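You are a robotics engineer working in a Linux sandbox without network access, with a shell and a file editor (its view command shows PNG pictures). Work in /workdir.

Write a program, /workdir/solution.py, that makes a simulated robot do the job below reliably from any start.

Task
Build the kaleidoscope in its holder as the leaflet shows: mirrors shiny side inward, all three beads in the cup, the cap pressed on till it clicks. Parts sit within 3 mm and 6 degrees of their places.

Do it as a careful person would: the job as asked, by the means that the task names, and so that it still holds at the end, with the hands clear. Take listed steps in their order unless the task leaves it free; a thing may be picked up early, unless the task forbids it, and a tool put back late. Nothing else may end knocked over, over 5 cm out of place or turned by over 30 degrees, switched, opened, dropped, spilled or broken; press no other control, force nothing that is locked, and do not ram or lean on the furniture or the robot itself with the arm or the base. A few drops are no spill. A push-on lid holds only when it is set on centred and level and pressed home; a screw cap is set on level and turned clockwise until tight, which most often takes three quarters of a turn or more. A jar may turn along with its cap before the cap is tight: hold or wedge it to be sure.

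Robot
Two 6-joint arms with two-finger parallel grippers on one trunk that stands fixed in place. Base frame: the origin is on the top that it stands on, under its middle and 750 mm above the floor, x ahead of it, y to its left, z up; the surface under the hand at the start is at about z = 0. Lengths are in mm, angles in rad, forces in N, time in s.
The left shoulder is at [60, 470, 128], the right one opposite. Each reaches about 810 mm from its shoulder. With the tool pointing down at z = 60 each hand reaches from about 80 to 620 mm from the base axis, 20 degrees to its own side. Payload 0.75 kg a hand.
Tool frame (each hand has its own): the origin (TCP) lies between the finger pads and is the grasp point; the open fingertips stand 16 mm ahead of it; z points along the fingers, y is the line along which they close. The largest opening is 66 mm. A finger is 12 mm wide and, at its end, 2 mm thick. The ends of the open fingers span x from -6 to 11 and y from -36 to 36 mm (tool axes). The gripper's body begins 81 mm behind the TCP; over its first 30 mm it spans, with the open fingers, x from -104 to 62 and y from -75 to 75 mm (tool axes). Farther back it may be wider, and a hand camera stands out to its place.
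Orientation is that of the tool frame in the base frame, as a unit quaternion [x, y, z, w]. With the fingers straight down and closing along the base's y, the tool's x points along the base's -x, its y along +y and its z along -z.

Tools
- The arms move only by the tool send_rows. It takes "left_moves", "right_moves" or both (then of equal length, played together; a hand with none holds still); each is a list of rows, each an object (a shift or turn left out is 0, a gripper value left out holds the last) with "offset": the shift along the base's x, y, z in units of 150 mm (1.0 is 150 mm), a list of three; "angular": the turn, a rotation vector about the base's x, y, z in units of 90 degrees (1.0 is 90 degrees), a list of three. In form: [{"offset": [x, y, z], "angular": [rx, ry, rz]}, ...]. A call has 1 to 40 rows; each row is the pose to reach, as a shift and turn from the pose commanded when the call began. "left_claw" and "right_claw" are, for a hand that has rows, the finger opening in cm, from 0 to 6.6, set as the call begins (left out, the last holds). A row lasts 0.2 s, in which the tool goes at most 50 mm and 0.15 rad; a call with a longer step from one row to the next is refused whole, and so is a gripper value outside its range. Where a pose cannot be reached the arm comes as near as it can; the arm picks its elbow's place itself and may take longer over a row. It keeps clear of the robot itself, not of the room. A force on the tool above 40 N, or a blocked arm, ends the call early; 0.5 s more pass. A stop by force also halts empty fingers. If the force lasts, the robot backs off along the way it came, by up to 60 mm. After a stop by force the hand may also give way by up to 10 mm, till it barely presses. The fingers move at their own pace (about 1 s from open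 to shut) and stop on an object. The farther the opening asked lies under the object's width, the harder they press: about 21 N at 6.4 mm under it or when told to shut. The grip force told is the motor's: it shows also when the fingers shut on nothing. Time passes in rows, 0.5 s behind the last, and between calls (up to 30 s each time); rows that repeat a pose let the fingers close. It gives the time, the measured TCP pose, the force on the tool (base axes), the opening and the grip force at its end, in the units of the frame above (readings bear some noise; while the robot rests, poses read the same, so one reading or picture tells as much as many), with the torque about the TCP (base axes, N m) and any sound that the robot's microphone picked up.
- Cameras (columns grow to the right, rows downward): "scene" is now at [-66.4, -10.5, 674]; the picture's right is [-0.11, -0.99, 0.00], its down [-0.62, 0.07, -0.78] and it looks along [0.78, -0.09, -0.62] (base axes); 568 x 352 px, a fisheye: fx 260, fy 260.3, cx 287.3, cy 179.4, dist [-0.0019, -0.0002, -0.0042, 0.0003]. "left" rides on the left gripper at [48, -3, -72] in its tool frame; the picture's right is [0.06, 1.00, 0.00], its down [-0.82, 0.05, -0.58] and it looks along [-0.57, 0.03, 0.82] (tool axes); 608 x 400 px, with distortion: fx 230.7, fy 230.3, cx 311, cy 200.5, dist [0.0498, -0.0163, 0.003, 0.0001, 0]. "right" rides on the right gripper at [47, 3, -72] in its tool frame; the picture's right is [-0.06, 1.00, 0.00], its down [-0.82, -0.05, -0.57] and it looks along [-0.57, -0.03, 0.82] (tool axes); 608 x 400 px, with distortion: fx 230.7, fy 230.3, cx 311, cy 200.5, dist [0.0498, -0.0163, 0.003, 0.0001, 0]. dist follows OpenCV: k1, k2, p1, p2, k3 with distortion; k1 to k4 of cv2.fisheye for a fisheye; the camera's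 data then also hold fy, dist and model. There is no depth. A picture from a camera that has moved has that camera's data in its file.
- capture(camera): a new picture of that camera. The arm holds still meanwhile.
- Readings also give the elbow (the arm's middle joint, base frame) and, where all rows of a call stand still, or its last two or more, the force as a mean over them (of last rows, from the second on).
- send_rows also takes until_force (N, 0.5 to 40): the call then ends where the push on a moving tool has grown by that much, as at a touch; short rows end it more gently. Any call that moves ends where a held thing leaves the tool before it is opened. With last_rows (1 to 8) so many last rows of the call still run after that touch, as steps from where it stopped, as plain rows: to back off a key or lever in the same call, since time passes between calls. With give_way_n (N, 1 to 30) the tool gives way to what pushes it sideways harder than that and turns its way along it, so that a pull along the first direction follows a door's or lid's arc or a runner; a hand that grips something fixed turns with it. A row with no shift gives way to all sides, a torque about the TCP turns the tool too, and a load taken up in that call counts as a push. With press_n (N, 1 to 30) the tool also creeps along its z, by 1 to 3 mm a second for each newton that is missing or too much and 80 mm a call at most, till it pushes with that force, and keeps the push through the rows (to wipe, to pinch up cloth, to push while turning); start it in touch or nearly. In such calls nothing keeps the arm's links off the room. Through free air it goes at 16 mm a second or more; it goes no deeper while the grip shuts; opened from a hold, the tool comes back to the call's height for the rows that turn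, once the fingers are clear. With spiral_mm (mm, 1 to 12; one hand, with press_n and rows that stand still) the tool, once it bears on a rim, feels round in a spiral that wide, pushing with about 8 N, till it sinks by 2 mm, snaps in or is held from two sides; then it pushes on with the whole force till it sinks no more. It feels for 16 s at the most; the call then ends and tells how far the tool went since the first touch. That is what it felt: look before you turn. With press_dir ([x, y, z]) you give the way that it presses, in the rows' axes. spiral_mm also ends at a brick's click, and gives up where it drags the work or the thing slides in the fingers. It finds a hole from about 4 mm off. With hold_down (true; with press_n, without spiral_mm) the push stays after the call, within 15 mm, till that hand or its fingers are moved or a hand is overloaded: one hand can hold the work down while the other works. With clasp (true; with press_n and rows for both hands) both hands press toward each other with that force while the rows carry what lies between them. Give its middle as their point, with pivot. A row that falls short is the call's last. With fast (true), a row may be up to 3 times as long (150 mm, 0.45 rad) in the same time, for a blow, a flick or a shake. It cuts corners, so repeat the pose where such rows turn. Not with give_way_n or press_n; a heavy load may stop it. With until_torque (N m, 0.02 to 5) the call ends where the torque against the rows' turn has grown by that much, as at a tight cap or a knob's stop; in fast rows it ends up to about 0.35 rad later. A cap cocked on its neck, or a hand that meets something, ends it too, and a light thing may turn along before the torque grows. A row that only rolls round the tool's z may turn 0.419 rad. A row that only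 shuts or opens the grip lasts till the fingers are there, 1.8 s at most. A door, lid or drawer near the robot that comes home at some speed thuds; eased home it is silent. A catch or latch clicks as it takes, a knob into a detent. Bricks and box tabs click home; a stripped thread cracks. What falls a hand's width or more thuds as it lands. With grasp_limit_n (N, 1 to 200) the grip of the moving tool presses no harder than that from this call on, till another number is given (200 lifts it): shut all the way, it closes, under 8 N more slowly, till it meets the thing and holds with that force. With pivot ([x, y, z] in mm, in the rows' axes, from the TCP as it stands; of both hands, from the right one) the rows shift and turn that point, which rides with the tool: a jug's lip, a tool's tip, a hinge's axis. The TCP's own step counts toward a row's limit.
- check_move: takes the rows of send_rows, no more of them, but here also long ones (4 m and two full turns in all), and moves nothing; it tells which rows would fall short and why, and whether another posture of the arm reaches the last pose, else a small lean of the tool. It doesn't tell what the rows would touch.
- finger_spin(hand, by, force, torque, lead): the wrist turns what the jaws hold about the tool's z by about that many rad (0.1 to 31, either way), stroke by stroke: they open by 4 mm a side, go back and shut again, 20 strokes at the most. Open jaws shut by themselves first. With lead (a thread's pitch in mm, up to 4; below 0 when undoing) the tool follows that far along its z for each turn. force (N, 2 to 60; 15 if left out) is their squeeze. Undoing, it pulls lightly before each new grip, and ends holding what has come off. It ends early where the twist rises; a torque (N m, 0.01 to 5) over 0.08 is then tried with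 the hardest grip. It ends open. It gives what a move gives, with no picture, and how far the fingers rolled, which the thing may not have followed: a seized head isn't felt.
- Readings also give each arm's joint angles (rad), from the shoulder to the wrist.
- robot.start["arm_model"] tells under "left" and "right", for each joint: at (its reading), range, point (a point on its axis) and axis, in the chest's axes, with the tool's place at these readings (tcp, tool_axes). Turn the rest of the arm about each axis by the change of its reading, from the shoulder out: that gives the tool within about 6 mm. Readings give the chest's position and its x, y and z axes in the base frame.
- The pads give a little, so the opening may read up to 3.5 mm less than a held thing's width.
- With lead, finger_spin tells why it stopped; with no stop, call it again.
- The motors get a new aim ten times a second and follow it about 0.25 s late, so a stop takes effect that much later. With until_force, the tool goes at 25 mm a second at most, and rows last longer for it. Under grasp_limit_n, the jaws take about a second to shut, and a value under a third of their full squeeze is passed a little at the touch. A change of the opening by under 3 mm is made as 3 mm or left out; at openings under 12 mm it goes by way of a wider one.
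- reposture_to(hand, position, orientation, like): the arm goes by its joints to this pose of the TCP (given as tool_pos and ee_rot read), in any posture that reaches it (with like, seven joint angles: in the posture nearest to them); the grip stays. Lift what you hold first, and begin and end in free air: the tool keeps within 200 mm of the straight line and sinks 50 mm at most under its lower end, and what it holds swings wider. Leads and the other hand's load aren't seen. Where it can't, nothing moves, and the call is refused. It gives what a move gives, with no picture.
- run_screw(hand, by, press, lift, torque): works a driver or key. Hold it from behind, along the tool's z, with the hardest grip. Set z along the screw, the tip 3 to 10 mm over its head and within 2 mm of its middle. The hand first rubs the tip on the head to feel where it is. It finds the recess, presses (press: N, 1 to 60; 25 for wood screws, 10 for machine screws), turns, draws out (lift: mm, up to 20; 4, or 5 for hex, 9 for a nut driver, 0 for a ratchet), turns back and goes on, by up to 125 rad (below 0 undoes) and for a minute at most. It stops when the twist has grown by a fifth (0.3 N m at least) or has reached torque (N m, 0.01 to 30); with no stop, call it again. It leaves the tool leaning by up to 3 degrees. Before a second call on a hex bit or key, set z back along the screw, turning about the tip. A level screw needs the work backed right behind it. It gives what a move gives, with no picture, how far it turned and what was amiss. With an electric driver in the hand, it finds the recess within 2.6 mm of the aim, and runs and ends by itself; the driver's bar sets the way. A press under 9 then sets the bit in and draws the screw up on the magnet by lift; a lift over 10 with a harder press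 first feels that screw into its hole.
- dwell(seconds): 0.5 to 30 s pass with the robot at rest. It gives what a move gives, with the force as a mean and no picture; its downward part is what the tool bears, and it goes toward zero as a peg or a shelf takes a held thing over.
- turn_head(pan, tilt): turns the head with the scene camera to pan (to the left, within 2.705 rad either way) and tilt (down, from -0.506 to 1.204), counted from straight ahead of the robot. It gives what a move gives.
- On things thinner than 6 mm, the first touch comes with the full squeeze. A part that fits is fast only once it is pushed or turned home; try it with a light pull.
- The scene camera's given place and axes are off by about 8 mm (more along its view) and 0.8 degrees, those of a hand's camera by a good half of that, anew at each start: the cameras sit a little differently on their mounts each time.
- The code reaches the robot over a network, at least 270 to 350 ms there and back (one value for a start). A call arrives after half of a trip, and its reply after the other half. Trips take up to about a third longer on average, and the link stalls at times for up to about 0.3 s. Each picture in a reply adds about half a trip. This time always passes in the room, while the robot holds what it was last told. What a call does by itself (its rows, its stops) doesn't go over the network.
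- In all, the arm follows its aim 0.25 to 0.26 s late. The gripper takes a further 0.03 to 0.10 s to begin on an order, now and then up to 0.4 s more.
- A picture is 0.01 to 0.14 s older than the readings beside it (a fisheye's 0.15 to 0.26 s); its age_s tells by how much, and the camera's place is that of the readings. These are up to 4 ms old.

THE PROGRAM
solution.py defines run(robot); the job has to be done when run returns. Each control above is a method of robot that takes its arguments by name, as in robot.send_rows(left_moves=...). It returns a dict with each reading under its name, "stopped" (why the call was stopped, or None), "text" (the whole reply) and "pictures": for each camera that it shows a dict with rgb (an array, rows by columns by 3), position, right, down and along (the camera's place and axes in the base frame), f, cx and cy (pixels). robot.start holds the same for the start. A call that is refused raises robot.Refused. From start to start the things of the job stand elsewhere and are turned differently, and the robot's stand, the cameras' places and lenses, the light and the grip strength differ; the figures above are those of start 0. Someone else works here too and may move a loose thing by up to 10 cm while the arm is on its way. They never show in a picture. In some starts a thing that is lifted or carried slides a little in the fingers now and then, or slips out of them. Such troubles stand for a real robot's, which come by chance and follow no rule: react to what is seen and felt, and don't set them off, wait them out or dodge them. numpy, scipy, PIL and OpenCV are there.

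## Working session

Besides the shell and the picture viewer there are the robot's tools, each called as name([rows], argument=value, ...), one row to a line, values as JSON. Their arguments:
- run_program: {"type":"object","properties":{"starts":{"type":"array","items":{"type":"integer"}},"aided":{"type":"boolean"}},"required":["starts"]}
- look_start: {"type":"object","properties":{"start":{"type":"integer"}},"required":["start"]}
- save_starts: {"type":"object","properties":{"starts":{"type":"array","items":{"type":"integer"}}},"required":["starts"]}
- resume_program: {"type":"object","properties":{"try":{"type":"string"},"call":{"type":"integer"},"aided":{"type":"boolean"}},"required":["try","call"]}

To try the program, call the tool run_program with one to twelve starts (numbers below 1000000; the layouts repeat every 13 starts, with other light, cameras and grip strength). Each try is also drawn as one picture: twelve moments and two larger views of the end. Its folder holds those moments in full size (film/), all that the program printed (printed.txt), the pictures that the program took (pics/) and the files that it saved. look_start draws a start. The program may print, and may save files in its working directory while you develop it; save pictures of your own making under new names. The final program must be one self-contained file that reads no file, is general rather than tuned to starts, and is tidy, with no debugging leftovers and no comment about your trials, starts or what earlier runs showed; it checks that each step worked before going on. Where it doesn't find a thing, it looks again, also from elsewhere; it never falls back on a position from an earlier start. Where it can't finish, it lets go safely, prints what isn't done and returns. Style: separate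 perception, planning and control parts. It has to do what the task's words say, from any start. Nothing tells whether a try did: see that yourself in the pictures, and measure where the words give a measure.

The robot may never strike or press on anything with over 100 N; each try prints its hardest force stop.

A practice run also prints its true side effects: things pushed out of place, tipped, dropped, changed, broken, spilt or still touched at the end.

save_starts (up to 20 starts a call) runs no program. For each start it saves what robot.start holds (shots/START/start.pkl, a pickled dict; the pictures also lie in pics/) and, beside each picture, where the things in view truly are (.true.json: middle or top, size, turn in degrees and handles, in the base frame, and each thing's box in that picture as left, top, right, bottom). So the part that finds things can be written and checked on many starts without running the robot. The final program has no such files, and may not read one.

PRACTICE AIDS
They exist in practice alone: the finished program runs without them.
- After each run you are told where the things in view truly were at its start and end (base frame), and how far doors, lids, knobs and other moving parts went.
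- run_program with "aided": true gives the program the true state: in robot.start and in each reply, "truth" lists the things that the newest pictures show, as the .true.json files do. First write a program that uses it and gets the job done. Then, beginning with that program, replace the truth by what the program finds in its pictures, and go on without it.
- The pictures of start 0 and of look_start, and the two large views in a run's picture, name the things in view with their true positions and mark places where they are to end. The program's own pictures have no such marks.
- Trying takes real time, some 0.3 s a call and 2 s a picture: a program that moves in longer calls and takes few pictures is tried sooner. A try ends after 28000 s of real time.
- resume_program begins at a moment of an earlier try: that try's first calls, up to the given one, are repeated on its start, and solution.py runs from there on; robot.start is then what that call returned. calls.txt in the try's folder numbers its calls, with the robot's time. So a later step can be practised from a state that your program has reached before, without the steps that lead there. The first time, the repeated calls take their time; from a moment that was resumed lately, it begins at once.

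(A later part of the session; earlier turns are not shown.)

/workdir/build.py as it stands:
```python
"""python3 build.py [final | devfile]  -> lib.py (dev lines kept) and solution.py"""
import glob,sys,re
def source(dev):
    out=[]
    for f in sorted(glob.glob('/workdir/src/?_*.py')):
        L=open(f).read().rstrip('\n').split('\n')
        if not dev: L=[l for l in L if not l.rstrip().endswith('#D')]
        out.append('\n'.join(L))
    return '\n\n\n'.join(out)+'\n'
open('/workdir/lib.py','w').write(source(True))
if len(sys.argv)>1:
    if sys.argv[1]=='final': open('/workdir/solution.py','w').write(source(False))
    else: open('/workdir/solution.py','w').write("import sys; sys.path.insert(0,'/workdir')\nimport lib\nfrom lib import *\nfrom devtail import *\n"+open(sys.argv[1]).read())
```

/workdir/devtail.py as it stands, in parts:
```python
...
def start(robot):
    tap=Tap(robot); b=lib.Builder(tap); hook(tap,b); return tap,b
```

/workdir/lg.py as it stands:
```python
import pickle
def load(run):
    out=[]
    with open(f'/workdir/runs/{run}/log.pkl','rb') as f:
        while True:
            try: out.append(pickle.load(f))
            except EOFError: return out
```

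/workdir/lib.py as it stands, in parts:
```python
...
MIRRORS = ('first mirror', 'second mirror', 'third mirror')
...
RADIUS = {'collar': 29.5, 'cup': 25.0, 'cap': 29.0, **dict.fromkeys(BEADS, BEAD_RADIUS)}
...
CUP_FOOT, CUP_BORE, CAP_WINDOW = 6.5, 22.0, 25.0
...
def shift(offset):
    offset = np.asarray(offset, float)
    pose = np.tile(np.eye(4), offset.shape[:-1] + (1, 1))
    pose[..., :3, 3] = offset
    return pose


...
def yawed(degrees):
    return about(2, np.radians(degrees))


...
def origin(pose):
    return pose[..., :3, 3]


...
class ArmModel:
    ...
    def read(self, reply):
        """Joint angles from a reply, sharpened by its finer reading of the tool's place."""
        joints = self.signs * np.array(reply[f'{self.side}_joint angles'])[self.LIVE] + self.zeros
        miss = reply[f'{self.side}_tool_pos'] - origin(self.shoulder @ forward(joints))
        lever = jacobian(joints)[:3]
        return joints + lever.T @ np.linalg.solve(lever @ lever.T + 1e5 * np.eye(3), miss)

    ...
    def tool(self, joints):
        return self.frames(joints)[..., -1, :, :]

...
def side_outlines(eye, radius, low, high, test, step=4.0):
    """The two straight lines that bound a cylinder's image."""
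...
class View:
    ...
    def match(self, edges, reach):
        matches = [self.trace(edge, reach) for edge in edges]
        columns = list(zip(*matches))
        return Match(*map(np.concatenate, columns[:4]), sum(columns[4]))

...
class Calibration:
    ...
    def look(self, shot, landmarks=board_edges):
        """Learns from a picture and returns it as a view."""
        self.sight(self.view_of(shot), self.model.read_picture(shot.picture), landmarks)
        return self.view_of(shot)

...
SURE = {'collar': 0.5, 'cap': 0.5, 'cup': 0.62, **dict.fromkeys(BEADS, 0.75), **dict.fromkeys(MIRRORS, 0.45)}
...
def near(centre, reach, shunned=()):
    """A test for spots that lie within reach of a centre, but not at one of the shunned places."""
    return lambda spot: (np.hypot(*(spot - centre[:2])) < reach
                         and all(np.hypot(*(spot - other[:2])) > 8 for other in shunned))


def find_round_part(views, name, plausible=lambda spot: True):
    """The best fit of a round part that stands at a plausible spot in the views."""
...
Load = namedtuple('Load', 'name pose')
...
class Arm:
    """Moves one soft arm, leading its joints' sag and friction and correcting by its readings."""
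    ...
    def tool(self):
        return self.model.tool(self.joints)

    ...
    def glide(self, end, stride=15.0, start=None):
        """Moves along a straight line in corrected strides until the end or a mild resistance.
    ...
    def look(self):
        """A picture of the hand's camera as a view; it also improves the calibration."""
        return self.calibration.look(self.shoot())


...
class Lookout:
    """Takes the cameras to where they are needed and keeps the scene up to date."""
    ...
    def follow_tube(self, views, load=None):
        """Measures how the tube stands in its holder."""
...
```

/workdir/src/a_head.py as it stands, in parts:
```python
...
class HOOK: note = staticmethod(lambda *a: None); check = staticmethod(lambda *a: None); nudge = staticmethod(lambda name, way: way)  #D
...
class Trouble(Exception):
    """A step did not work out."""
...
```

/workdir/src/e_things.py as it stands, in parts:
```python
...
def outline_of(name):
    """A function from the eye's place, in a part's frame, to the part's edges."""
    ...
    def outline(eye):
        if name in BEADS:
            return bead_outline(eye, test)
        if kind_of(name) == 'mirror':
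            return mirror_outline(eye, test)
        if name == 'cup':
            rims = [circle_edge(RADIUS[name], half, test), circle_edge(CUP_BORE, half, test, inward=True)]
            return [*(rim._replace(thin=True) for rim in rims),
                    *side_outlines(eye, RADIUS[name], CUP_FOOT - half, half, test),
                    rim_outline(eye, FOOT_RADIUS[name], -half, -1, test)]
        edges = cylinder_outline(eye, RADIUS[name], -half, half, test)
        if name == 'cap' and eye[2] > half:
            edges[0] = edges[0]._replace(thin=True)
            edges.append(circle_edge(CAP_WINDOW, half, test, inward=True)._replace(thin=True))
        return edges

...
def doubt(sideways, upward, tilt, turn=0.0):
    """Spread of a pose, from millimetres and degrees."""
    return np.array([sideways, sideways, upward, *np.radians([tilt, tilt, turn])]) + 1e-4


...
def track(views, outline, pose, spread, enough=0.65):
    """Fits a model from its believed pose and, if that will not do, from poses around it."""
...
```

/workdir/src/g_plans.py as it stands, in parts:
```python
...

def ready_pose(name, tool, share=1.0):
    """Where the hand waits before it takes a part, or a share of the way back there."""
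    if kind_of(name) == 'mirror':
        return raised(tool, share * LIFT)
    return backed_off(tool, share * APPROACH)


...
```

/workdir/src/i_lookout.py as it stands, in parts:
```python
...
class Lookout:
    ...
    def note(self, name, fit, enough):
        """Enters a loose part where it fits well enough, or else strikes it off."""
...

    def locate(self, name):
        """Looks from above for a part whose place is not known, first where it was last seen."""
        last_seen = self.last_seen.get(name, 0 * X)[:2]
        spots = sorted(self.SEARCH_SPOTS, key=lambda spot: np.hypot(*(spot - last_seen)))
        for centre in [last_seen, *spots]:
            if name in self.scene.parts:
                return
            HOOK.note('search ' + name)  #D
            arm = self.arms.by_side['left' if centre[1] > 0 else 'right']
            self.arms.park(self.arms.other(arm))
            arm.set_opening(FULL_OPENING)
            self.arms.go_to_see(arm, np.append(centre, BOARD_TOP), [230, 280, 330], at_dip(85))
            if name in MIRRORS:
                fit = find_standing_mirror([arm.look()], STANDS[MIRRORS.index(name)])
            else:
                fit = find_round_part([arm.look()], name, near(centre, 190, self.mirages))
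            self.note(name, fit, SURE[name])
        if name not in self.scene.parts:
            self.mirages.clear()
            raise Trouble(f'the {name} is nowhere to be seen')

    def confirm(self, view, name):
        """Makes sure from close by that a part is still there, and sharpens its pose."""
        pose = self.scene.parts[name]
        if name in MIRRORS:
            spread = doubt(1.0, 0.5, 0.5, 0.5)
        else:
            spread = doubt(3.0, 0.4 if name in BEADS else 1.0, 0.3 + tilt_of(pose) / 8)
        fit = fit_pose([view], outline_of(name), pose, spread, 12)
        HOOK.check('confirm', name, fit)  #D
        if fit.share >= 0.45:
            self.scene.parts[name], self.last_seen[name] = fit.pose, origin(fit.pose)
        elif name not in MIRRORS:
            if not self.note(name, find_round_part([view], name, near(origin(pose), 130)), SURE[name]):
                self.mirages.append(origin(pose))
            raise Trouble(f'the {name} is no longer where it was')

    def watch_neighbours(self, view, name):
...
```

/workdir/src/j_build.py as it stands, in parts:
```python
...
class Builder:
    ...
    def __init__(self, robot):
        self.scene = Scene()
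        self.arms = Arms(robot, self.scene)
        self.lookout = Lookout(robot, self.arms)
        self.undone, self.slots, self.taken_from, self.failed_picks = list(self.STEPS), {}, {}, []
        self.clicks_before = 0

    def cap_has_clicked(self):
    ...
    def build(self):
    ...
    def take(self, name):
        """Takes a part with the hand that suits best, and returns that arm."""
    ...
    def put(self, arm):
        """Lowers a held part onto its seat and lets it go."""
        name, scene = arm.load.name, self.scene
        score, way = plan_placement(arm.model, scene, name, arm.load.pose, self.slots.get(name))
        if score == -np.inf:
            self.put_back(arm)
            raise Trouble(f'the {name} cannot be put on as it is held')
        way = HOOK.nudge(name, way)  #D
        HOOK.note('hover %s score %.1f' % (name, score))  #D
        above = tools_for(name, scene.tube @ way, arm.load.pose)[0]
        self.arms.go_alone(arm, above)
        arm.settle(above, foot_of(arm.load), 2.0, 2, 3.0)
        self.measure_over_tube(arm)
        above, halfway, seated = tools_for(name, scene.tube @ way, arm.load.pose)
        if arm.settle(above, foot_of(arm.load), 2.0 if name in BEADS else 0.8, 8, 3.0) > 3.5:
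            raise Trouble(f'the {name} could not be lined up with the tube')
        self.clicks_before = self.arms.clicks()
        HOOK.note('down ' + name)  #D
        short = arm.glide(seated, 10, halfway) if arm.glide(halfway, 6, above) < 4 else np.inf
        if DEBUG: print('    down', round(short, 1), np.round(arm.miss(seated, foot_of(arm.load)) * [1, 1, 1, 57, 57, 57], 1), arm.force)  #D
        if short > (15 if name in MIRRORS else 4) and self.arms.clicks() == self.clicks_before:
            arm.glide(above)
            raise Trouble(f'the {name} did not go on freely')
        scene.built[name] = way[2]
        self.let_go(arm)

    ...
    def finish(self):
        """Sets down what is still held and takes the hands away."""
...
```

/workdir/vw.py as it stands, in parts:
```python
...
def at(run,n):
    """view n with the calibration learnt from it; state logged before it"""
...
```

```bash
cd /workdir && python3 - <<'E'
def sub(p,a,b):
    s=open(p).read(); assert s.count(a)==1,(p,a,s.count(a)); open(p,'w').write(s.replace(a,b))
sub('src/e_things.py',"*side_outlines(eye, RADIUS[name], CUP_FOOT - half, half, test),","*side_outlines(eye, RADIUS[name], CUP_FOOT - half, half, test, 2),")
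E
python3 build.py && cat > t16.py <<'E'
from vw import *
import glob,sys,re,collections,copy
R=collections.defaultdict(list)
for d in sorted(glob.glob('runs/02[02]_*'))[int(sys.argv[1])::2]:
    run=d.split('/')[1]; L=load(run)
    C=[(l[1],l[4]) for l in L if l[0]=='capture' and l[4]]
    for (n1,t1),(n2,t2) in zip(C,C[1:]):
        if not(t1.startswith('hover') and t2.startswith('watch')): continue
        out=[]
        for mode in (0,1):
            v1,loads,scene,truth1=at(run,n1); v2,_,_,truth=at(run,n2)
            (side,(name,pose)),=loads.items()
            # the holder's pose after its own look
            l2=[l for l in L if l[1]==n2][0]; l1=[l for l in L if l[1]==n1][0]
            M={m.side:m for m in pickle.loads(l2[5]['models'])}; tool=M[side].tool(l2[5]['joints'][side])
            pose=tool@l2[5]['load'][side][1]
            lo=Lookout.__new__(Lookout); lo.scene=scene; HOOK.check=lambda *a:None
            en=0.5 if name=='cup' else 0.6
            if mode==0:
                lo.follow_tube([v1],Load(name,pose))
                fit=track([v2],outline_of(name),pose,doubt(1,1.5,0.7),en)
                if fit.share>0.35: pose=fit.pose
                lo.follow_tube([v2],Load(name,pose))
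            else:
                fit=track([v1,v2],outline_of(name),pose,doubt(1.5,1.5,1),en)
                if fit.share>0.35: pose=fit.pose
                lo.follow_tube([v1,v2],Load(name,pose))
            w=name.split()[-1]; TT=truth+truth1
            T=[t for t in truth if w in t['name'].split()]
            base=[t for t in truth if ('cup' if w=='cap' else 'tube') in t['name']]
            if not T or not base: break
            t=min(T,key=lambda t:np.linalg.norm(t['centre']-origin(pose)))
            rel=(t['centre']-base[0]['centre'])
            e=origin(pose)-origin(scene.tube@shift((152 if w=='cap' else 75)*Z))-rel
            out+=[*e,fit.share]
        if len(out)==8: R[w].append(out+[int(run[-2:]),n2])
pickle.dump(dict(R),open('/tmp/r%s.pkl'%sys.argv[1],'wb'))
E
(python3 t16.py 0 & python3 t16.py 1; wait); python3 - <<'E'
import pickle,numpy as np
np.set_printoptions(precision=2,suppress=True,linewidth=200)
A=pickle.load(open('/tmp/r0.pkl','rb'));B=pickle.load(open('/tmp/r1.pkl','rb'))
for k in A:
    r=np.array(A[k]+B[k]); print(k,len(r),np.sqrt((r[:,:8]**2).mean(0)),'mean',r[:,:8].mean(0))
    print(r[np.argsort(-np.hypot(r[:,4],r[:,5]))[:3]])
E
```

```text
mirror 74 [0.67 0.77 1.46 0.84 0.8  1.01 1.6  0.84] mean [-0.2  -0.12  0.94  0.83 -0.17 -0.29  0.73  0.83]
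[[ -0.2    2.54   2.16   0.8   -0.08   2.73   0.35   0.83  79.    66.  ]
 [ -2.1   -1.39   1.97   0.76  -2.21  -1.35   1.9    0.66  50.   155.  ]
 [ -2.14   0.66   2.     0.9   -2.4    0.7    2.29   0.8   47.   194.  ]]
cup 25 [1.28 1.33 1.01 0.49 1.18 1.35 0.81 0.45] mean [ 0.26  0.37  0.77  0.48 -0.17  0.38  0.07  0.45]
[[ -4.88   4.89   0.38   0.34  -4.88   4.89   0.38   0.35  54.   249.  ]
 [ -0.33   1.82  -0.22   0.66  -0.69   1.91  -0.44   0.57  48.   252.  ]
 [  0.19  -2.02   0.21   0.38   0.17  -2.01   0.33   0.48  73.   256.  ]]
cap 28 [0.63 1.   0.89 0.53 1.21 0.92 0.58 0.59] mean [-0.17 -0.46  0.61  0.52 -0.71 -0.2  -0.24  0.58]
[[ -0.91  -1.96   2.     0.41  -2.34  -1.56   0.46   0.49  75.   387.  ]
 [ -1.32  -0.32   0.48   0.59  -2.39   0.34  -0.22   0.59  68.   411.  ]
 [ -0.75  -0.12   0.77   0.47  -2.32  -0.54   0.02   0.53  49.   385.  ]]
```

```bash
cd /workdir && python3 - <<'E'
def sub(p,a,b):
    s=open(p).read(); assert s.count(a)==1,(p,a,s.count(a)); open(p,'w').write(s.replace(a,b))
sub('src/i_lookout.py','''        if fit.share >= 0.45:
            self.scene.parts[name], self.last_seen[name] = fit.pose, origin(fit.pose)
        elif name not in MIRRORS:
            if not self.note(name, find_round_part([view], name, near(origin(pose), 130)), SURE[name]):
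                self.mirages.append(origin(pose))
            raise Trouble(f'the {name} is no longer where it was')
''','''        if fit.share >= (0.3 if name == 'cup' else 0.45):
            self.scene.parts[name], self.last_seen[name] = fit.pose, origin(fit.pose)
        elif name not in MIRRORS:
            fit = find_round_part([view], name, near(origin(pose), 130, self.places_of_others(name)))
            if not self.note(name, fit, SURE[name]):
                self.mirages.append(origin(pose))
            raise Trouble(f'the {name} is no longer where it was')
''')
sub('src/i_lookout.py','''                fit = find_round_part([arm.look()], name, near(centre, 190, self.mirages))
''','''                shunned = self.mirages + self.places_of_others(name)
                fit = find_round_part([arm.look()], name, near(centre, 190, shunned))
''')
sub('src/i_lookout.py','''    def locate(self, name):''','''    def places_of_others(self, name):
        return [origin(pose) for other, pose in self.scene.parts.items() if other != name]

    def locate(self, name):''')
sub('src/g_plans.py','''def ready_pose(name, tool, share=1.0):''','''def sidestep(blocks):
    """A small shift, larger and in a new direction for each time that a part's way was blocked."""
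    return shift(min(0.6 * blocks, 1.8) * yawed(137 * blocks)[:3, 0])


def ready_pose(name, tool, share=1.0):''')
sub('src/j_build.py',"""        way = HOOK.nudge(name, way)  #D
""","""        way = sidestep(self.blocks[name]) @ way
        way = HOOK.nudge(name, way)  #D
""")
sub('src/j_build.py',"""            arm.glide(above)
            raise""","""            self.blocks[name] += 1
            arm.glide(above)
            raise""")
sub('src/j_build.py',"""        self.clicks_before = 0
""","""        self.blocks, self.clicks_before = Counter(), 0
""")
E
cat > dev6.py <<'E'
import os
FAULTS={82:[('collar','lift'),('red bead','lift'),('cap','hover')],83:[('cup','lift'),('green bead','hover')],84:[('cap','lift'),('collar','hover')],85:[('second mirror','low'),('cup','hover')],
 86:[('cup','carry')],87:[('yellow bead','carry')],88:[('collar','carry')],89:[('cap','carry')],90:[('first mirror','hover')],91:[('third mirror','nudge3')],92:[('second mirror','lift')],93:[('third mirror','nudge5')]}
def run(robot):
    import traceback
    out=sys.stdout; sys.stdout=open('dev.txt','w',buffering=1)
    tap,b=start(robot)
    todo=list(FAULTS[int(re.findall(r'start(\d+)',os.getcwd())[-1])])
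    def drop(arm,what):
        todo.remove(what); print('FAULT',what,origin(arm.tool).round())
        o=arm.opening
        for claw in (min(o+12,66),0):
            r=tap.send_rows(**{arm.side+'_moves':[{}]*4,arm.side+'_claw':claw/10}); arm.take(r)
            if 'heard' in r['text']: print('FAULT heard',re.findall('heard:.*',r['text']))
    send=Arm.send
    def mysend(arm,aims,**o):
        n=arm.load and arm.load.name; tag=(tap.tag or '').split()[0:1]
        if n and not o:
            if tag==['take']:
                up=origin(arm.tool@arm.load.pose)[2]-origin(b.taken_from[n])[2]
                if (n,'low') in todo and up>5: drop(arm,(n,'low'))
                if (n,'lift') in todo and up>22: drop(arm,(n,'lift'))
            if tag==['hover'] and (n,'carry') in todo and len(aims)>8:
                k=len(aims)//2; send(arm,aims[:k]); drop(arm,(n,'carry')); return send(arm,aims[k:])
            if tag==['down'] and (n,'hover') in todo: drop(arm,(n,'hover'))
        return send(arm,aims,**o)
    Arm.send=mysend
    def nudge(name,way):
        for d in (3,5):
            if (name,'nudge%d'%d) in todo:
                todo.remove((name,'nudge%d'%d)); print('FAULT nudge',name,d); return shift(d*way[2][:3,0])@way
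        return way
    lib.HOOK.nudge=nudge
    try:
        b.ATTEMPTS=4
        b.build(); b.finish(); print('GIVING UP' if b.undone else 'BUILT',tap.clock,b.undone)
    except Exception: print('CRASH',traceback.format_exc())
    sys.stdout.close(); sys.stdout=out
    L=[l.strip()[:110] for l in open('dev.txt') if re.match('Trouble|STOP|BUILT|GIVING|CRASH|Looking|FAULT',l)]
    print('\n'.join(L[:8]+L[8:][-2:]))
E
python3 build.py dev6.py && python3 -c "import solution" && grep -n "getcwd\|cwd" *.py | head -3
```

```text
dev6.py:8:    todo=list(FAULTS[int(re.findall(r'start(\d+)',os.getcwd())[-1])])
solution.py:12:    todo=list(FAULTS[int(re.findall(r'start(\d+)',os.getcwd())[-1])])
```

run_program(starts=[82,83,84,85,86,87,88,89,90,91,92,93], aided=true)

```text
start 82: the program ran to its end; ended at 883 s after 507 calls; force stops 0; side effects: none; picture: runs/023_start82/film.png
truly, at the start (base frame, mm): mirror strip middle [459.0, -145.0, 67.0], turned 90.0 degrees; mirror strip middle [459.0, -205.0, 67.0], turned 90.0 degrees; mirror strip middle [459.0, -265.0, 67.0], turned 90.0 degrees; grip collar middle [634.0, 73.0, 20.0], turned 118.0 degrees; bead cup middle [340.0, 175.0, 22.0], turned 169.0 degrees; glass bead middle [561.0, 52.0, 17.0], turned 66.0 degrees; glass bead middle [601.0, 183.0, 17.0], turned -150.0 degrees; glass bead middle [551.0, 345.0, 17.0], turned -95.0 degrees; end cap middle [458.0, 257.0, 30.0], turned -133.0 degrees; kaleidoscope leaflet middle [188.0, -27.0, 133.0], turned 88.0 degrees; kaleidoscope tube middle [470.0, 25.0, 75.0], turned 90.0 degrees; kaleidoscope board middle [530.0, 25.0, 22.0], turned 90.0 degrees
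truly, at the end (base frame, mm): grip collar middle [470.0, 25.0, 86.0], turned 59.0 degrees; end cap middle [470.0, 26.0, 153.0], turned 154.0 degrees; kaleidoscope tube middle [470.0, 25.0, 75.0], turned 89.0 degrees
FAULT ('collar', 'lift') [164.  48.  55.]
Trouble: the collar has slipped out of the fingers.
FAULT ('red bead', 'lift') [91. 31. 55.]
Trouble: the red bead has slipped out of the fingers.
FAULT ('cap', 'hover') [  0.  -3. 222.]
Trouble: the cap did not go on freely.
BUILT 882.3 []

start 83: the program ran to its end; ended at 834 s after 456 calls; force stops 0; side effects: none; picture: runs/023_start83/film.png
truly, at the start (base frame, mm): mirror strip middle [459.0, -145.0, 67.0], turned 90.0 degrees; mirror strip middle [459.0, -205.0, 67.0], turned 90.0 degrees; mirror strip middle [459.0, -265.0, 67.0], turned 90.0 degrees; grip collar middle [624.0, 32.0, 20.0], turned -22.0 degrees; bead cup middle [448.0, 318.0, 27.0], turned -156.0 degrees; glass bead middle [575.0, -121.0, 17.0], turned -78.0 degrees; glass bead middle [561.0, 329.0, 17.0], turned -90.0 degrees; glass bead middle [568.0, 132.0, 17.0], turned -6.0 degrees; end cap middle [363.0, 61.0, 30.0], turned 172.0 degrees; kaleidoscope leaflet middle [178.0, -29.0, 133.0], turned 84.0 degrees; kaleidoscope tube middle [470.0, 25.0, 75.0], turned 90.0 degrees; kaleidoscope board middle [530.0, 25.0, 22.0], turned 90.0 degrees
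truly, at the end (base frame, mm): grip collar middle [471.0, 24.0, 86.0], turned -84.0 degrees; end cap middle [470.0, 25.0, 152.0], turned 177.0 degrees; kaleidoscope tube middle [470.0, 25.0, 75.0], turned 90.0 degrees
FAULT ('cup', 'lift') [-20. 289.  76.]
Trouble: the cup has slipped out of the fingers.
FAULT ('green bead', 'hover') [ -3.  -8. 206.]
BUILT 834.0 []

start 84: the program ran to its end; ended at 849 s after 469 calls; force stops 0; side effects: none; picture: runs/023_start84/film.png
truly, at the start (base frame, mm): mirror strip middle [459.0, -145.0, 67.0], turned 90.0 degrees; mirror strip middle [459.0, -205.0, 67.0], turned 90.0 degrees; mirror strip middle [459.0, -265.0, 67.0], turned 90.0 degrees; grip collar middle [506.0, -216.0, 20.0], turned -2.0 degrees; bead cup middle [388.0, 133.0, 27.0], turned -146.0 degrees; glass bead middle [540.0, -12.0, 17.0], turned -177.0 degrees; glass bead middle [544.0, 81.0, 17.0], turned -120.0 degrees; glass bead middle [555.0, -44.0, 17.0], turned -93.0 degrees; end cap middle [363.0, 6.0, 30.0], turned 156.0 degrees; kaleidoscope leaflet middle [170.0, 44.0, 133.0], turned 90.0 degrees; kaleidoscope tube middle [470.0, 25.0, 75.0], turned 90.0 degrees; kaleidoscope board middle [530.0, 25.0, 22.0], turned 90.0 degrees
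truly, at the end (base frame, mm): grip collar middle [470.0, 25.0, 86.0], turned 31.0 degrees; end cap middle [470.0, 25.0, 152.0], turned -179.0 degrees; kaleidoscope tube middle [470.0, 25.0, 75.0], turned 89.0 degrees
FAULT ('collar', 'hover') [  2.   1. 180.]
Trouble: the collar did not go on freely.
FAULT ('cap', 'lift') [-105.  -22.   74.]
Trouble: the cap has slipped out of the fingers.
BUILT 848.9 []

start 85: the program ran to its end; ended at 696 s after 377 calls; force stops 0; side effects: none; picture: runs/023_start85/film.png
truly, at the start (base frame, mm): mirror strip middle [459.0, -245.0, 67.0], turned 90.0 degrees; mirror strip middle [459.0, -305.0, 67.0], turned 90.0 degrees; mirror strip middle [459.0, -365.0, 67.0], turned 90.0 degrees; grip collar middle [518.0, -333.0, 20.0], turned 88.0 degrees; bead cup middle [427.0, 54.0, 27.0], turned 21.0 degrees; glass bead middle [648.0, -137.0, 17.0], turned -89.0 degrees; glass bead middle [608.0, 240.0, 17.0], turned -106.0 degrees; glass bead middle [503.0, 109.0, 17.0], turned 48.0 degrees; end cap middle [472.0, 233.0, 30.0], turned 10.0 degrees; kaleidoscope leaflet middle [171.0, -96.0, 133.0], turned 88.0 degrees; kaleidoscope tube middle [470.0, -75.0, 75.0], turned 90.0 degrees; kaleidoscope board middle [530.0, -75.0, 22.0], turned 90.0 degrees
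truly, at the end (base frame, mm): mirror strip middle [465.0, -86.0, 73.0], turned 149.0 degrees; mirror strip middle [483.0, -76.0, 73.0], turned -92.0 degrees; mirror strip middle [465.0, -65.0, 73.0], turned 29.0 degrees; grip collar middle [471.0, -76.0, 86.0], turned 73.0 degrees; bead cup middle [430.0, 52.0, 27.0], turned 30.0 degrees; glass bead middle [648.0, -137.0, 17.0], turned -89.0 degrees; end cap middle [472.0, 233.0, 30.0], turned 10.0 degrees; kaleidoscope tube middle [471.0, -75.0, 75.0], turned 89.0 degrees; kaleidoscope leaflet middle [171.0, -96.0, 133.0], turned 88.0 degrees
FAULT ('second mirror', 'low') [ -12. -232.  146.]
Trouble: the second mirror has slipped out of the fingers.
FAULT ('cup', 'hover') [ -2.   1. 186.]
Trouble: the cup did not go on freely.
Trouble: the cup did not go on freely.
Trouble: the cup did not go on freely.
Trouble: the cup could not be lined up with the tube.
GIVING UP 695.8 ['cup', 'red bead', 'yellow bead', 'green bead', 'cap', 'click']

start 86: the program ran to its end; ended at 861 s after 473 calls; force stops 0; side effects: none; picture: runs/023_start86/film.png
truly, at the start (base frame, mm): mirror strip middle [459.0, -145.0, 67.0], turned 90.0 degrees; mirror strip middle [459.0, -205.0, 67.0], turned 90.0 degrees; mirror strip middle [459.0, -265.0, 67.0], turned 90.0 degrees; grip collar middle [594.0, 19.0, 20.0], turned -130.0 degrees; bead cup middle [399.0, -27.0, 27.0], turned -100.0 degrees; glass bead middle [583.0, 321.0, 17.0], turned 52.0 degrees; glass bead middle [582.0, 253.0, 17.0], turned -170.0 degrees; glass bead middle [543.0, 138.0, 17.0], turned -149.0 degrees; end cap middle [465.0, 219.0, 30.0], turned -64.0 degrees; kaleidoscope leaflet middle [213.0, 25.0, 133.0], turned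 87.0 degrees; kaleidoscope tube middle [470.0, 25.0, 75.0], turned 90.0 degrees; kaleidoscope board middle [530.0, 25.0, 22.0], turned 90.0 degrees
truly, at the end (base frame, mm): grip collar middle [469.0, 25.0, 86.0], turned -165.0 degrees; end cap middle [469.0, 25.0, 153.0], turned -125.0 degrees; kaleidoscope tube middle [469.0, 25.0, 75.0], turned 89.0 degrees
FAULT ('cup', 'carry') [-78.  24. 201.]
FAULT heard ['heard: thud']
Trouble: the cup has slipped out of the fingers.
Trouble: the cup is not in its place.
BUILT 861.1 []

start 87: the program ran to its end; ended at 900 s after 484 calls; force stops 0; side effects: none; picture: runs/023_start87/film.png
truly, at the start (base frame, mm): mirror strip middle [459.0, -145.0, 67.0], turned 90.0 degrees; mirror strip middle [459.0, -205.0, 67.0], turned 90.0 degrees; mirror strip middle [459.0, -265.0, 67.0], turned 90.0 degrees; grip collar middle [638.0, -167.0, 20.0], turned -60.0 degrees; bead cup middle [457.0, 382.0, 27.0], turned 97.0 degrees; glass bead middle [594.0, 75.0, 17.0], turned -153.0 degrees; glass bead middle [518.0, 298.0, 17.0], turned 165.0 degrees; glass bead middle [580.0, 359.0, 17.0], turned 82.0 degrees; end cap middle [361.0, 86.0, 30.0], turned 3.0 degrees; kaleidoscope leaflet middle [182.0, -65.0, 133.0], turned 87.0 degrees; kaleidoscope tube middle [470.0, 25.0, 75.0], turned 90.0 degrees; kaleidoscope board middle [530.0, 25.0, 22.0], turned 90.0 degrees
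truly, at the end (base frame, mm): grip collar middle [470.0, 25.0, 85.0], turned -60.0 degrees; end cap middle [470.0, 25.0, 152.0], turned 30.0 degrees; kaleidoscope leaflet middle [182.0, -65.0, 133.0], turned 87.0 degrees; kaleidoscope tube middle [470.0, 25.0, 75.0], turned 90.0 degrees
FAULT ('yellow bead', 'carry') [ 76. 134. 164.]
Trouble: the yellow bead has slipped out of the fingers.
Trouble: the yellow bead is not in the cup.
BUILT 900.2 []

start 88: the program ran to its end; ended at 858 s after 470 calls; force stops 0; side effects: none; picture: runs/023_start88/film.png
truly, at the start (base frame, mm): mirror strip middle [459.0, -145.0, 67.0], turned 90.0 degrees; mirror strip middle [459.0, -205.0, 67.0], turned 90.0 degrees; mirror strip middle [459.0, -265.0, 67.0], turned 90.0 degrees; grip collar middle [610.0, -1.0, 20.0], turned 25.0 degrees; bead cup middle [340.0, 266.0, 22.0], turned 92.0 degrees; glass bead middle [535.0, -72.0, 17.0], turned 16.0 degrees; glass bead middle [615.0, 69.0, 17.0], turned 72.0 degrees; glass bead middle [516.0, 241.0, 17.0], turned 148.0 degrees; end cap middle [392.0, 103.0, 30.0], turned 103.0 degrees; kaleidoscope leaflet middle [184.0, -32.0, 133.0], turned 91.0 degrees; kaleidoscope tube middle [470.0, 25.0, 75.0], turned 90.0 degrees; kaleidoscope board middle [530.0, 25.0, 22.0], turned 90.0 degrees
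truly, at the end (base frame, mm): grip collar middle [469.0, 25.0, 86.0], turned 0.0 degrees; end cap middle [470.0, 25.0, 152.0], turned 62.0 degrees; kaleidoscope tube middle [470.0, 25.0, 75.0], turned 89.0 degrees
FAULT ('collar', 'carry') [101. -58. 202.]
FAULT heard ['heard: thud']
Trouble: the collar has slipped out of the fingers.
Trouble: the collar is not in its place.
BUILT 857.8 []

start 89: the program ran to its end; ended at 838 s after 462 calls; force stops 0; side effects: none; picture: runs/023_start89/film.png
truly, at the start (base frame, mm): mirror strip middle [459.0, -195.0, 67.0], turned 90.0 degrees; mirror strip middle [459.0, -255.0, 67.0], turned 90.0 degrees; mirror strip middle [459.0, -315.0, 67.0], turned 90.0 degrees; grip collar middle [529.0, -130.0, 20.0], turned -171.0 degrees; bead cup middle [392.0, -38.0, 27.0], turned -141.0 degrees; glass bead middle [601.0, 297.0, 17.0], turned -39.0 degrees; glass bead middle [501.0, 132.0, 17.0], turned 13.0 degrees; glass bead middle [584.0, -24.0, 17.0], turned 150.0 degrees; end cap middle [343.0, 213.0, 26.0], turned -107.0 degrees; kaleidoscope leaflet middle [175.0, -18.0, 133.0], turned 86.0 degrees; kaleidoscope tube middle [470.0, -25.0, 75.0], turned 90.0 degrees; kaleidoscope board middle [530.0, -25.0, 22.0], turned 90.0 degrees
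truly, at the end (base frame, mm): grip collar middle [471.0, -26.0, 86.0], turned 153.0 degrees; end cap middle [470.0, -26.0, 152.0], turned -76.0 degrees; kaleidoscope tube middle [470.0, -26.0, 75.0], turned 90.0 degrees
FAULT ('cap', 'carry') [-56. 120. 174.]
FAULT heard ['heard: thud']
Trouble: the cap has slipped out of the fingers.
Trouble: the cap is not in its place.
BUILT 838.0 []

start 90: the program ran to its end; ended at 733 s after 433 calls; force stops 0; side effects: none; picture: runs/023_start90/film.png
truly, at the start (base frame, mm): mirror strip middle [459.0, -145.0, 67.0], turned 90.0 degrees; mirror strip middle [459.0, -205.0, 67.0], turned 90.0 degrees; mirror strip middle [459.0, -265.0, 67.0], turned 90.0 degrees; grip collar middle [585.0, 96.0, 20.0], turned -2.0 degrees; bead cup middle [394.0, 80.0, 27.0], turned -144.0 degrees; glass bead middle [641.0, 168.0, 17.0], turned -44.0 degrees; glass bead middle [552.0, 166.0, 17.0], turned -54.0 degrees; glass bead middle [597.0, 368.0, 17.0], turned 27.0 degrees; end cap middle [462.0, 319.0, 30.0], turned 175.0 degrees; kaleidoscope leaflet middle [182.0, 93.0, 133.0], turned 86.0 degrees; kaleidoscope tube middle [470.0, 25.0, 75.0], turned 90.0 degrees; kaleidoscope board middle [530.0, 25.0, 22.0], turned 90.0 degrees
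truly, at the end (base frame, mm): grip collar middle [471.0, 25.0, 86.0], turned -53.0 degrees; end cap middle [470.0, 25.0, 152.0], turned 159.0 degrees; kaleidoscope leaflet middle [182.0, 93.0, 133.0], turned 86.0 degrees; kaleidoscope tube middle [470.0, 25.0, 75.0], turned 89.0 degrees
FAULT ('first mirror', 'hover') [-10.   4. 273.]
BUILT 732.7 []

start 91: the program ran to its end; ended at 784 s after 442 calls; force stops 0; side effects: none; picture: runs/023_start91/film.png
truly, at the start (base frame, mm): mirror strip middle [459.0, -145.0, 67.0], turned 90.0 degrees; mirror strip middle [459.0, -205.0, 67.0], turned 90.0 degrees; mirror strip middle [459.0, -265.0, 67.0], turned 90.0 degrees; grip collar middle [520.0, -96.0, 20.0], turned -171.0 degrees; bead cup middle [380.0, 118.0, 27.0], turned 119.0 degrees; glass bead middle [610.0, 32.0, 17.0], turned 141.0 degrees; glass bead middle [506.0, 178.0, 17.0], turned 41.0 degrees; glass bead middle [600.0, 71.0, 17.0], turned 56.0 degrees; end cap middle [487.0, 328.0, 30.0], turned 35.0 degrees; kaleidoscope leaflet middle [211.0, -96.0, 133.0], turned 84.0 degrees; kaleidoscope tube middle [470.0, 25.0, 75.0], turned 90.0 degrees; kaleidoscope board middle [530.0, 25.0, 22.0], turned 90.0 degrees
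truly, at the end (base frame, mm): grip collar middle [470.0, 26.0, 86.0], turned -136.0 degrees; end cap middle [470.0, 26.0, 153.0], turned -45.0 degrees; kaleidoscope leaflet middle [211.0, -96.0, 133.0], turned 84.0 degrees; kaleidoscope tube middle [470.0, 26.0, 75.0], turned 89.0 degrees
FAULT nudge third mirror 3
Trouble: the cap did not go on freely.
BUILT 783.6 []

start 92: the program ran to its end; ended at 796 s after 428 calls; force stops 0; side effects: none; picture: runs/023_start92/film.png
truly, at the start (base frame, mm): mirror strip middle [459.0, -145.0, 67.0], turned 90.0 degrees; mirror strip middle [459.0, -205.0, 67.0], turned 90.0 degrees; mirror strip middle [459.0, -265.0, 67.0], turned 90.0 degrees; grip collar middle [566.0, -37.0, 20.0], turned -175.0 degrees; bead cup middle [389.0, -44.0, 27.0], turned 12.0 degrees; glass bead middle [504.0, 94.0, 17.0], turned -124.0 degrees; glass bead middle [621.0, 53.0, 17.0], turned -167.0 degrees; glass bead middle [617.0, 125.0, 17.0], turned 126.0 degrees; end cap middle [414.0, 299.0, 30.0], turned 10.0 degrees; kaleidoscope leaflet middle [212.0, 70.0, 133.0], turned 87.0 degrees; kaleidoscope tube middle [470.0, 25.0, 75.0], turned 90.0 degrees; kaleidoscope board middle [530.0, 25.0, 22.0], turned 90.0 degrees
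truly, at the end (base frame, mm): grip collar middle [469.0, 25.0, 86.0], turned 140.0 degrees; end cap middle [470.0, 25.0, 152.0], turned -45.0 degrees; kaleidoscope leaflet middle [212.0, 70.0, 133.0], turned 87.0 degrees; kaleidoscope tube middle [470.0, 25.0, 75.0], turned 90.0 degrees
FAULT ('second mirror', 'lift') [ -11. -232.  159.]
BUILT 795.5 []

start 93: the program ran to its end; ended at 335 s after 174 calls; force stops 0; side effects: none; picture: runs/023_start93/film.png
truly, at the start (base frame, mm): mirror strip middle [409.0, -195.0, 67.0], turned 90.0 degrees; mirror strip middle [409.0, -255.0, 67.0], turned 90.0 degrees; mirror strip middle [409.0, -315.0, 67.0], turned 90.0 degrees; grip collar middle [522.0, -276.0, 20.0], turned 9.0 degrees; bead cup middle [329.0, -186.0, 27.0], turned -46.0 degrees; glass bead middle [484.0, 106.0, 17.0], turned -154.0 degrees; glass bead middle [519.0, 105.0, 17.0], turned -75.0 degrees; glass bead middle [525.0, -41.0, 17.0], turned -39.0 degrees; end cap middle [319.0, 311.0, 30.0], turned -131.0 degrees; kaleidoscope tube middle [420.0, -25.0, 75.0], turned 90.0 degrees; kaleidoscope leaflet middle [167.0, -44.0, 133.0], turned 93.0 degrees; kaleidoscope board middle [480.0, -25.0, 22.0], turned 90.0 degrees
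truly, at the end (base frame, mm): mirror strip middle [409.0, -195.0, 67.0], turned 90.0 degrees; mirror strip middle [409.0, -255.0, 67.0], turned 90.0 degrees; mirror strip middle [419.0, -24.0, 73.0], turned 27.0 degrees; grip collar middle [522.0, -276.0, 20.0], turned 9.0 degrees; bead cup middle [329.0, -186.0, 27.0], turned -46.0 degrees; glass bead middle [484.0, 106.0, 17.0], turned -154.0 degrees; glass bead middle [519.0, 105.0, 17.0], turned -75.0 degrees; glass bead middle [525.0, -41.0, 17.0], turned -39.0 degrees; end cap middle [319.0, 311.0, 30.0], turned -131.0 degrees; kaleidoscope tube middle [419.0, -25.0, 75.0], turned 89.0 degrees
FAULT nudge third mirror 5
Trouble: the third mirror is not in its place.
Trouble: the fingers missed the third mirror.
Trouble: the fingers missed the third mirror.
Trouble: the fingers missed the third mirror.
GIVING UP 334.5 ['first mirror', 'second mirror', 'third mirror', 'collar', 'cup', 'red bead', 'yellow bead',
```

```bash
cd /workdir && cat > ok.py <<'E'
"""end state of aided runs from the logged truth"""
import sys,glob,re,numpy as np
from lg import load
for d in sorted(glob.glob(f'runs/{sys.argv[1]}*')):
    L=load(d.split('/')[1]); C=[l for l in L if l[0]=='capture' and l[3].get('truth')]
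    O=np.array([t for t in L[0][3]['truth'] if 'tube' in t['name']][0]['centre'])*[1,1,0]
    out=[]
    for w,n in (('mirror',3),('collar',1),('cup',1),('glass',3),('cap',1)):
        for l in C[::-1]:
            T=[t for t in l[3]['truth'] if w in t['name'].split() and np.hypot(*(t['centre']-O)[:2])<25]
            if len(T)==n: break
        else: out.append(w+'?'); continue
        if w=='mirror':
            o=[]
            for t in T:
                p=t['centre']-O; yaw=t.get('yaw',t.get('turn')); o.append('r%.0f z%.0f t%d d%d'%(np.hypot(*p[:2]),p[2],t['tilt'],(yaw-np.degrees(np.arctan2(p[1],p[0]))+180)%360-180))
            out.append(','.join(o))
        else: out.append(w+' '+','.join('z%.0f'%t['centre'][2]+('' if w=='glass' else ' t%d'%t['tilt']) for t in T))
    print(d[-3:],' | '.join(out),'snaps',sum('snap' in ''.join(re.findall('heard:.*',l[3].get('text',''))) for l in L))
E
python3 -c "
from lg import load
print(load('023_start82')[0][3]['truth'][0])"; python3 ok.py 023; awk '/FAULT \(.cup/{c=1} c' runs/023_start85/dev.txt | sed 's/  */ /g' | cut -c1-140 | grep -v "mount\|hover c" | head -40; awk '/FAULT/{c=1} c' runs/023_start93/dev.txt | sed 's/  */ /g' | cut -c1-140 | head -32
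```

```text
{'name': 'mirror strip', 'centre': [459.0, -145.0, 67.0], 'size': [30.0, 2.0, 116.0], 'yaw': 90.0, 'tilt': 1, 'foot_top_z': [9.0, 125.0]}
t82 r13 z73 t0 d-89,r12 z73 t0 d-90,r12 z73 t0 d-91 | collar z86 t0 | cup z152 t0 | glass z150,z151,z151 | cap z153 t0 snaps 1
t83 r12 z73 t0 d-90,r13 z73 t0 d-91,r12 z73 t0 d-85 | collar z86 t1 | cup z152 t0 | glass z151,z150,z150 | cap z152 t0 snaps 1
t84 r13 z73 t0 d-89,r12 z73 t0 d-90,r12 z73 t0 d-95 | collar z86 t1 | cup z152 t0 | glass z151,z151,z151 | cap z152 t0 snaps 1
t85 r10 z73 t0 d-91,r13 z73 t0 d-91,r12 z73 t0 d-85 | collar z85 t0 | cup z151 t2 | glass? | cap? snaps 0
t86 r13 z73 t0 d-89,r12 z73 t0 d-86,r11 z73 t0 d-91 | collar z86 t0 | cup z152 t0 | glass z150,z150,z151 | cap z153 t0 snaps 1
t87 r12 z73 t0 d-89,r12 z73 t0 d-90,r12 z73 t0 d-91 | collar z85 t0 | cup z152 t0 | glass z151,z150,z151 | cap z152 t0 snaps 1
t88 r12 z73 t0 d-90,r13 z73 t0 d-89,r11 z73 t0 d-91 | collar z86 t1 | cup z152 t0 | glass z151,z151,z151 | cap z152 t0 snaps 1
t89 r11 z73 t0 d-93,r13 z73 t0 d-91,r12 z73 t0 d-90 | collar z86 t1 | cup z152 t0 | glass z151,z151,z151 | cap z152 t0 snaps 1
t90 r11 z73 t0 d-87,r12 z73 t0 d-89,r12 z73 t0 d-91 | collar z86 t0 | cup z152 t0 | glass z151,z150,z151 | cap z152 t0 snaps 1
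t91 r13 z73 t0 d-89,r11 z73 t0 d-83,r12 z73 t0 d-96 | collar z86 t0 | cup z152 t0 | glass z151,z151,z150 | cap z153 t0 snaps 1
t92 r12 z73 t0 d-89,r12 z73 t0 d-94,r12 z73 t0 d-90 | collar z86 t0 | cup z152 t0 | glass z150,z151,z151 | cap z152 t0 snaps 1
t93 mirror? | collar? | cup? | glass? | cap? snaps 0
FAULT ('cup', 'hover') [ -2. 1. 186.]
 down inf [ -0.4 1. -18.8 0.6 0.3 -0.1] [ 3.8 -4.2 7.2]
Trouble: the cup did not go on freely.
 settle 0 [ 0.5 -0.1 -0.6 -0.2 0.1 -0.1]
 held cup #290 share 0.40 at [ -3.9 -3.2 181.4] tilt 2.5 moved [-2.4 -2.6 8.2 0.6 2.8 -0.1] ERR [-1.9 -4.2 28.4] t1
 tube tube #290 share 0.30 at [-0.9 0.6 75.1] tilt 0.6 moved [-0. 0.2 -0. -0.5 -0.1 0. ] ERR [0.1 0.6 0.1] t0
[290 543s] watch cup
 held cup #294 share 0.08 at [ -4.9 -2.4 177.4] tilt 2.0 moved [-0.6 1. -4. 0.2 -0.6 0. ] ERR [-3.9 -2.4 24.4] t0
 tube tube #294 share 0.40 at [-0.8 0.2 75.1] tilt 0.3 moved [-0. 0.1 0. -0.3 0. -0. ] ERR [0.2 0.2 0.1] t0
 settle 7 [ 1.8 2.9 -7.4 0.7 0.5 0.3]
[302 564s] down cup
 down inf [ 2. 2.7 -27.9 0.7 0.3 0.1] [ 1.5 -5. 11.1]
Trouble: the cup did not go on freely.
 settle 1 [ 1.3 3. -7. 1.2 0.3 -0.3]
 held cup #315 share 0.34 at [ -3.1 -4.8 180. ] tilt 1.4 moved [-0.5 -0.4 0.4 -0.2 -0.1 -0. ] ERR [-4.1 -3.8 29. ] t2
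 tube tube #315 share 0.32 at [ 0.6 0.3 75.1] tilt 0.4 moved [ 0.4 0.2 -0. -0.3 0.7 0. ] ERR [-0.4 0.3 1.1] t0
[315 586s] watch cup
 held cup #319 share 0.10 at [ -4.4 -3.5 176.5] tilt 1.1 moved [-1.7 1.1 -3. 0.3 -0.2 0. ] ERR [-5.4 -2.5 25.5] t3
 tube tube #319 share 0.40 at [-0.2 -0.2 75.1] tilt 0.1 moved [ 0.1 0. 0. -0. 0.4 -0. ] ERR [-1.2 -0.2 1.1] t0
 settle 7 [ 1.3 2.2 -6.7 0.7 0.4 0.1]
[327 607s] down cup
 down inf [ 1.7 2.3 -27.3 0.8 0.2 0.1] [-5.5 3.7 8. ]
Trouble: the cup did not go on freely.
 settle 1 [ 2.6 3.8 -6.5 1. 0. -0. ]
 held cup #340 share 0.34 at [ -3.5 -2.4 179.5] tilt 1.4 moved [-0.6 0.3 0.3 -0.2 -0.4 0. ] ERR [-4.5 -3.4 28.5] t2
 tube tube #340 share 0.33 at [ 0.1 0.6 75.1] tilt 0.4 moved [ 0.3 0.2 -0. -0.5 0.4 0. ] ERR [-0.9 0.6 1.1] t0
[340 628s] watch cup
 held cup #344 share 0.09 at [ -3.6 -1.5 176.3] tilt 1.1 moved [-0.7 1.2 -2.9 0.1 -0.5 -0. ] ERR [-4.6 -2.5 25.3] t2
 tube tube #344 share 0.40 at [-0.2 0. 75.1] tilt 0.0 moved [ 0.1 0.1 0. -0.2 0.4 -0. ] ERR [-1.2 -1. 1.1] t0
 settle 7 [ 2.2 3.2 -7. 0.7 0.4 0.2]
Trouble: the cup could not be lined up with the tube.
 settle 7 [-2. 2.9 -8.6 0.9 0.6 -0.1]
GIVING UP 695.8 ['cup', 'red bead', 'yellow bead', 'green bead', 'cap', 'click']
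FAULT nudge third mirror 5
[55 125s] hover third mirror score 3.4
 settle 0 [ 0.8 -0.2 0.9 0.1 -0.1 -0.3]
 held third mirror #57 share 0.97 at [ -3.6 6. 212.2] tilt 0.5 moved [ 0.1 0.2 0.2 0. 0.2 -0. ] ERR [ 1.4 -0. 1.2] t1
[57 131s] watch third mirror
 held third mirror #61 share 0.94 at [ -4.9 5.8 212.8] tilt 0.6 moved [-0.5 -1.2 0.6 -0.1 0.1 0. ] ERR [ 0.1 -1.2 0.8] t1
 tube tube #61 share 0.86 at [-0.3 -0.5 75.1] tilt 0.1 moved [ 0.2 0. 0. 0.1 -0.2 0. ] ERR [-0.3 -0.5 0.1] t0
 settle 6 [-0.6 0.5 0.2 0.3 0.2 -0.2]
[67 146s] down third mirror
 down 0.4 [-0.6 1. -0.4 0.2 -0. 0.2] [-3.6 -5.3 2. ]
[87 175s] inspect
 tube tube #90 share 0.88 at [-0.5 -0.2 75.1] tilt 0.0 moved [-0.1 0.2 -0. -0.1 -0.1 -0. ] ERR [ 0.5 -0.2 0.1] t0
 seat third mirror #90 share 0.08 at [-6.1 9.5 73.3] tilt 0.0 moved [ 0.5 0. 0.2 -0. 0. 0.4] ERR [-5.1 8.5 0.3] t0
[90 183s] inspect
 tube tube #94 share 0.99 at [-0.4 0.4 75.1] tilt 0.4 moved [-0.3 0.4 -0. -0.2 0.3 0. ] ERR [0.6 0.4 0.1] t0
 seat third mirror #94 share 0.35 at [-6.8 11.2 76. ] tilt 0.3 moved [-0.8 -0.1 2.9 0.2 -0.2 21.6] ERR [-5.8 10.2 3. ] t0
Trouble: the third mirror is not in its place.
[94 196s] search third mirror
 note third mirror #100 share 0.41 at [ -10.1 -290.1 67. ] tilt 0.7 ERR [ 0.9 -60.1 0. ] t1
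[100 213s] search third mirror
 note third mirror #104 share 0.16 at [ -8.2 -288.7 67. ] tilt 0.7 ERR [ 2.8 -58.7 -0. ] t1
[104 221s] search third mirror
 note third mirror #108 share 0.13 at [ -9.1 -289.4 67.1] tilt 1.0 ERR [ 1.9 -59.4 0.1] t1
[108 228s] search third mirror
 note third mirror #112 share 0.11 at [ -12.5 -291.1 67.1] tilt 1.4 ERR [ -1.5 -61.1 0.1] t1
[112 234s] search third mirror
 note third mirror #116 share 0.55 at [ -8.9 -291. 67.1] tilt 1.3 ERR [ 2.1 -61. 0.1] t1
[116 241s] mount third mirror
[116 241s] take third mirror right score 7.0 az 89 lean 34
 confirm third mirror #121 share 0.39 at [ -10. -291.2 67. ] tilt 1.4 ERR [ 1. -61.2 0. ] t1
 settle 2 [ 1.3 -0.2 -0.9 -0. 0. -0.5]
 confirm third mirror #127 share 0.39 at [ -10.5 -291. 67. ] tilt 1.6 ERR [ 0.5 -61. 0. ] t1
```

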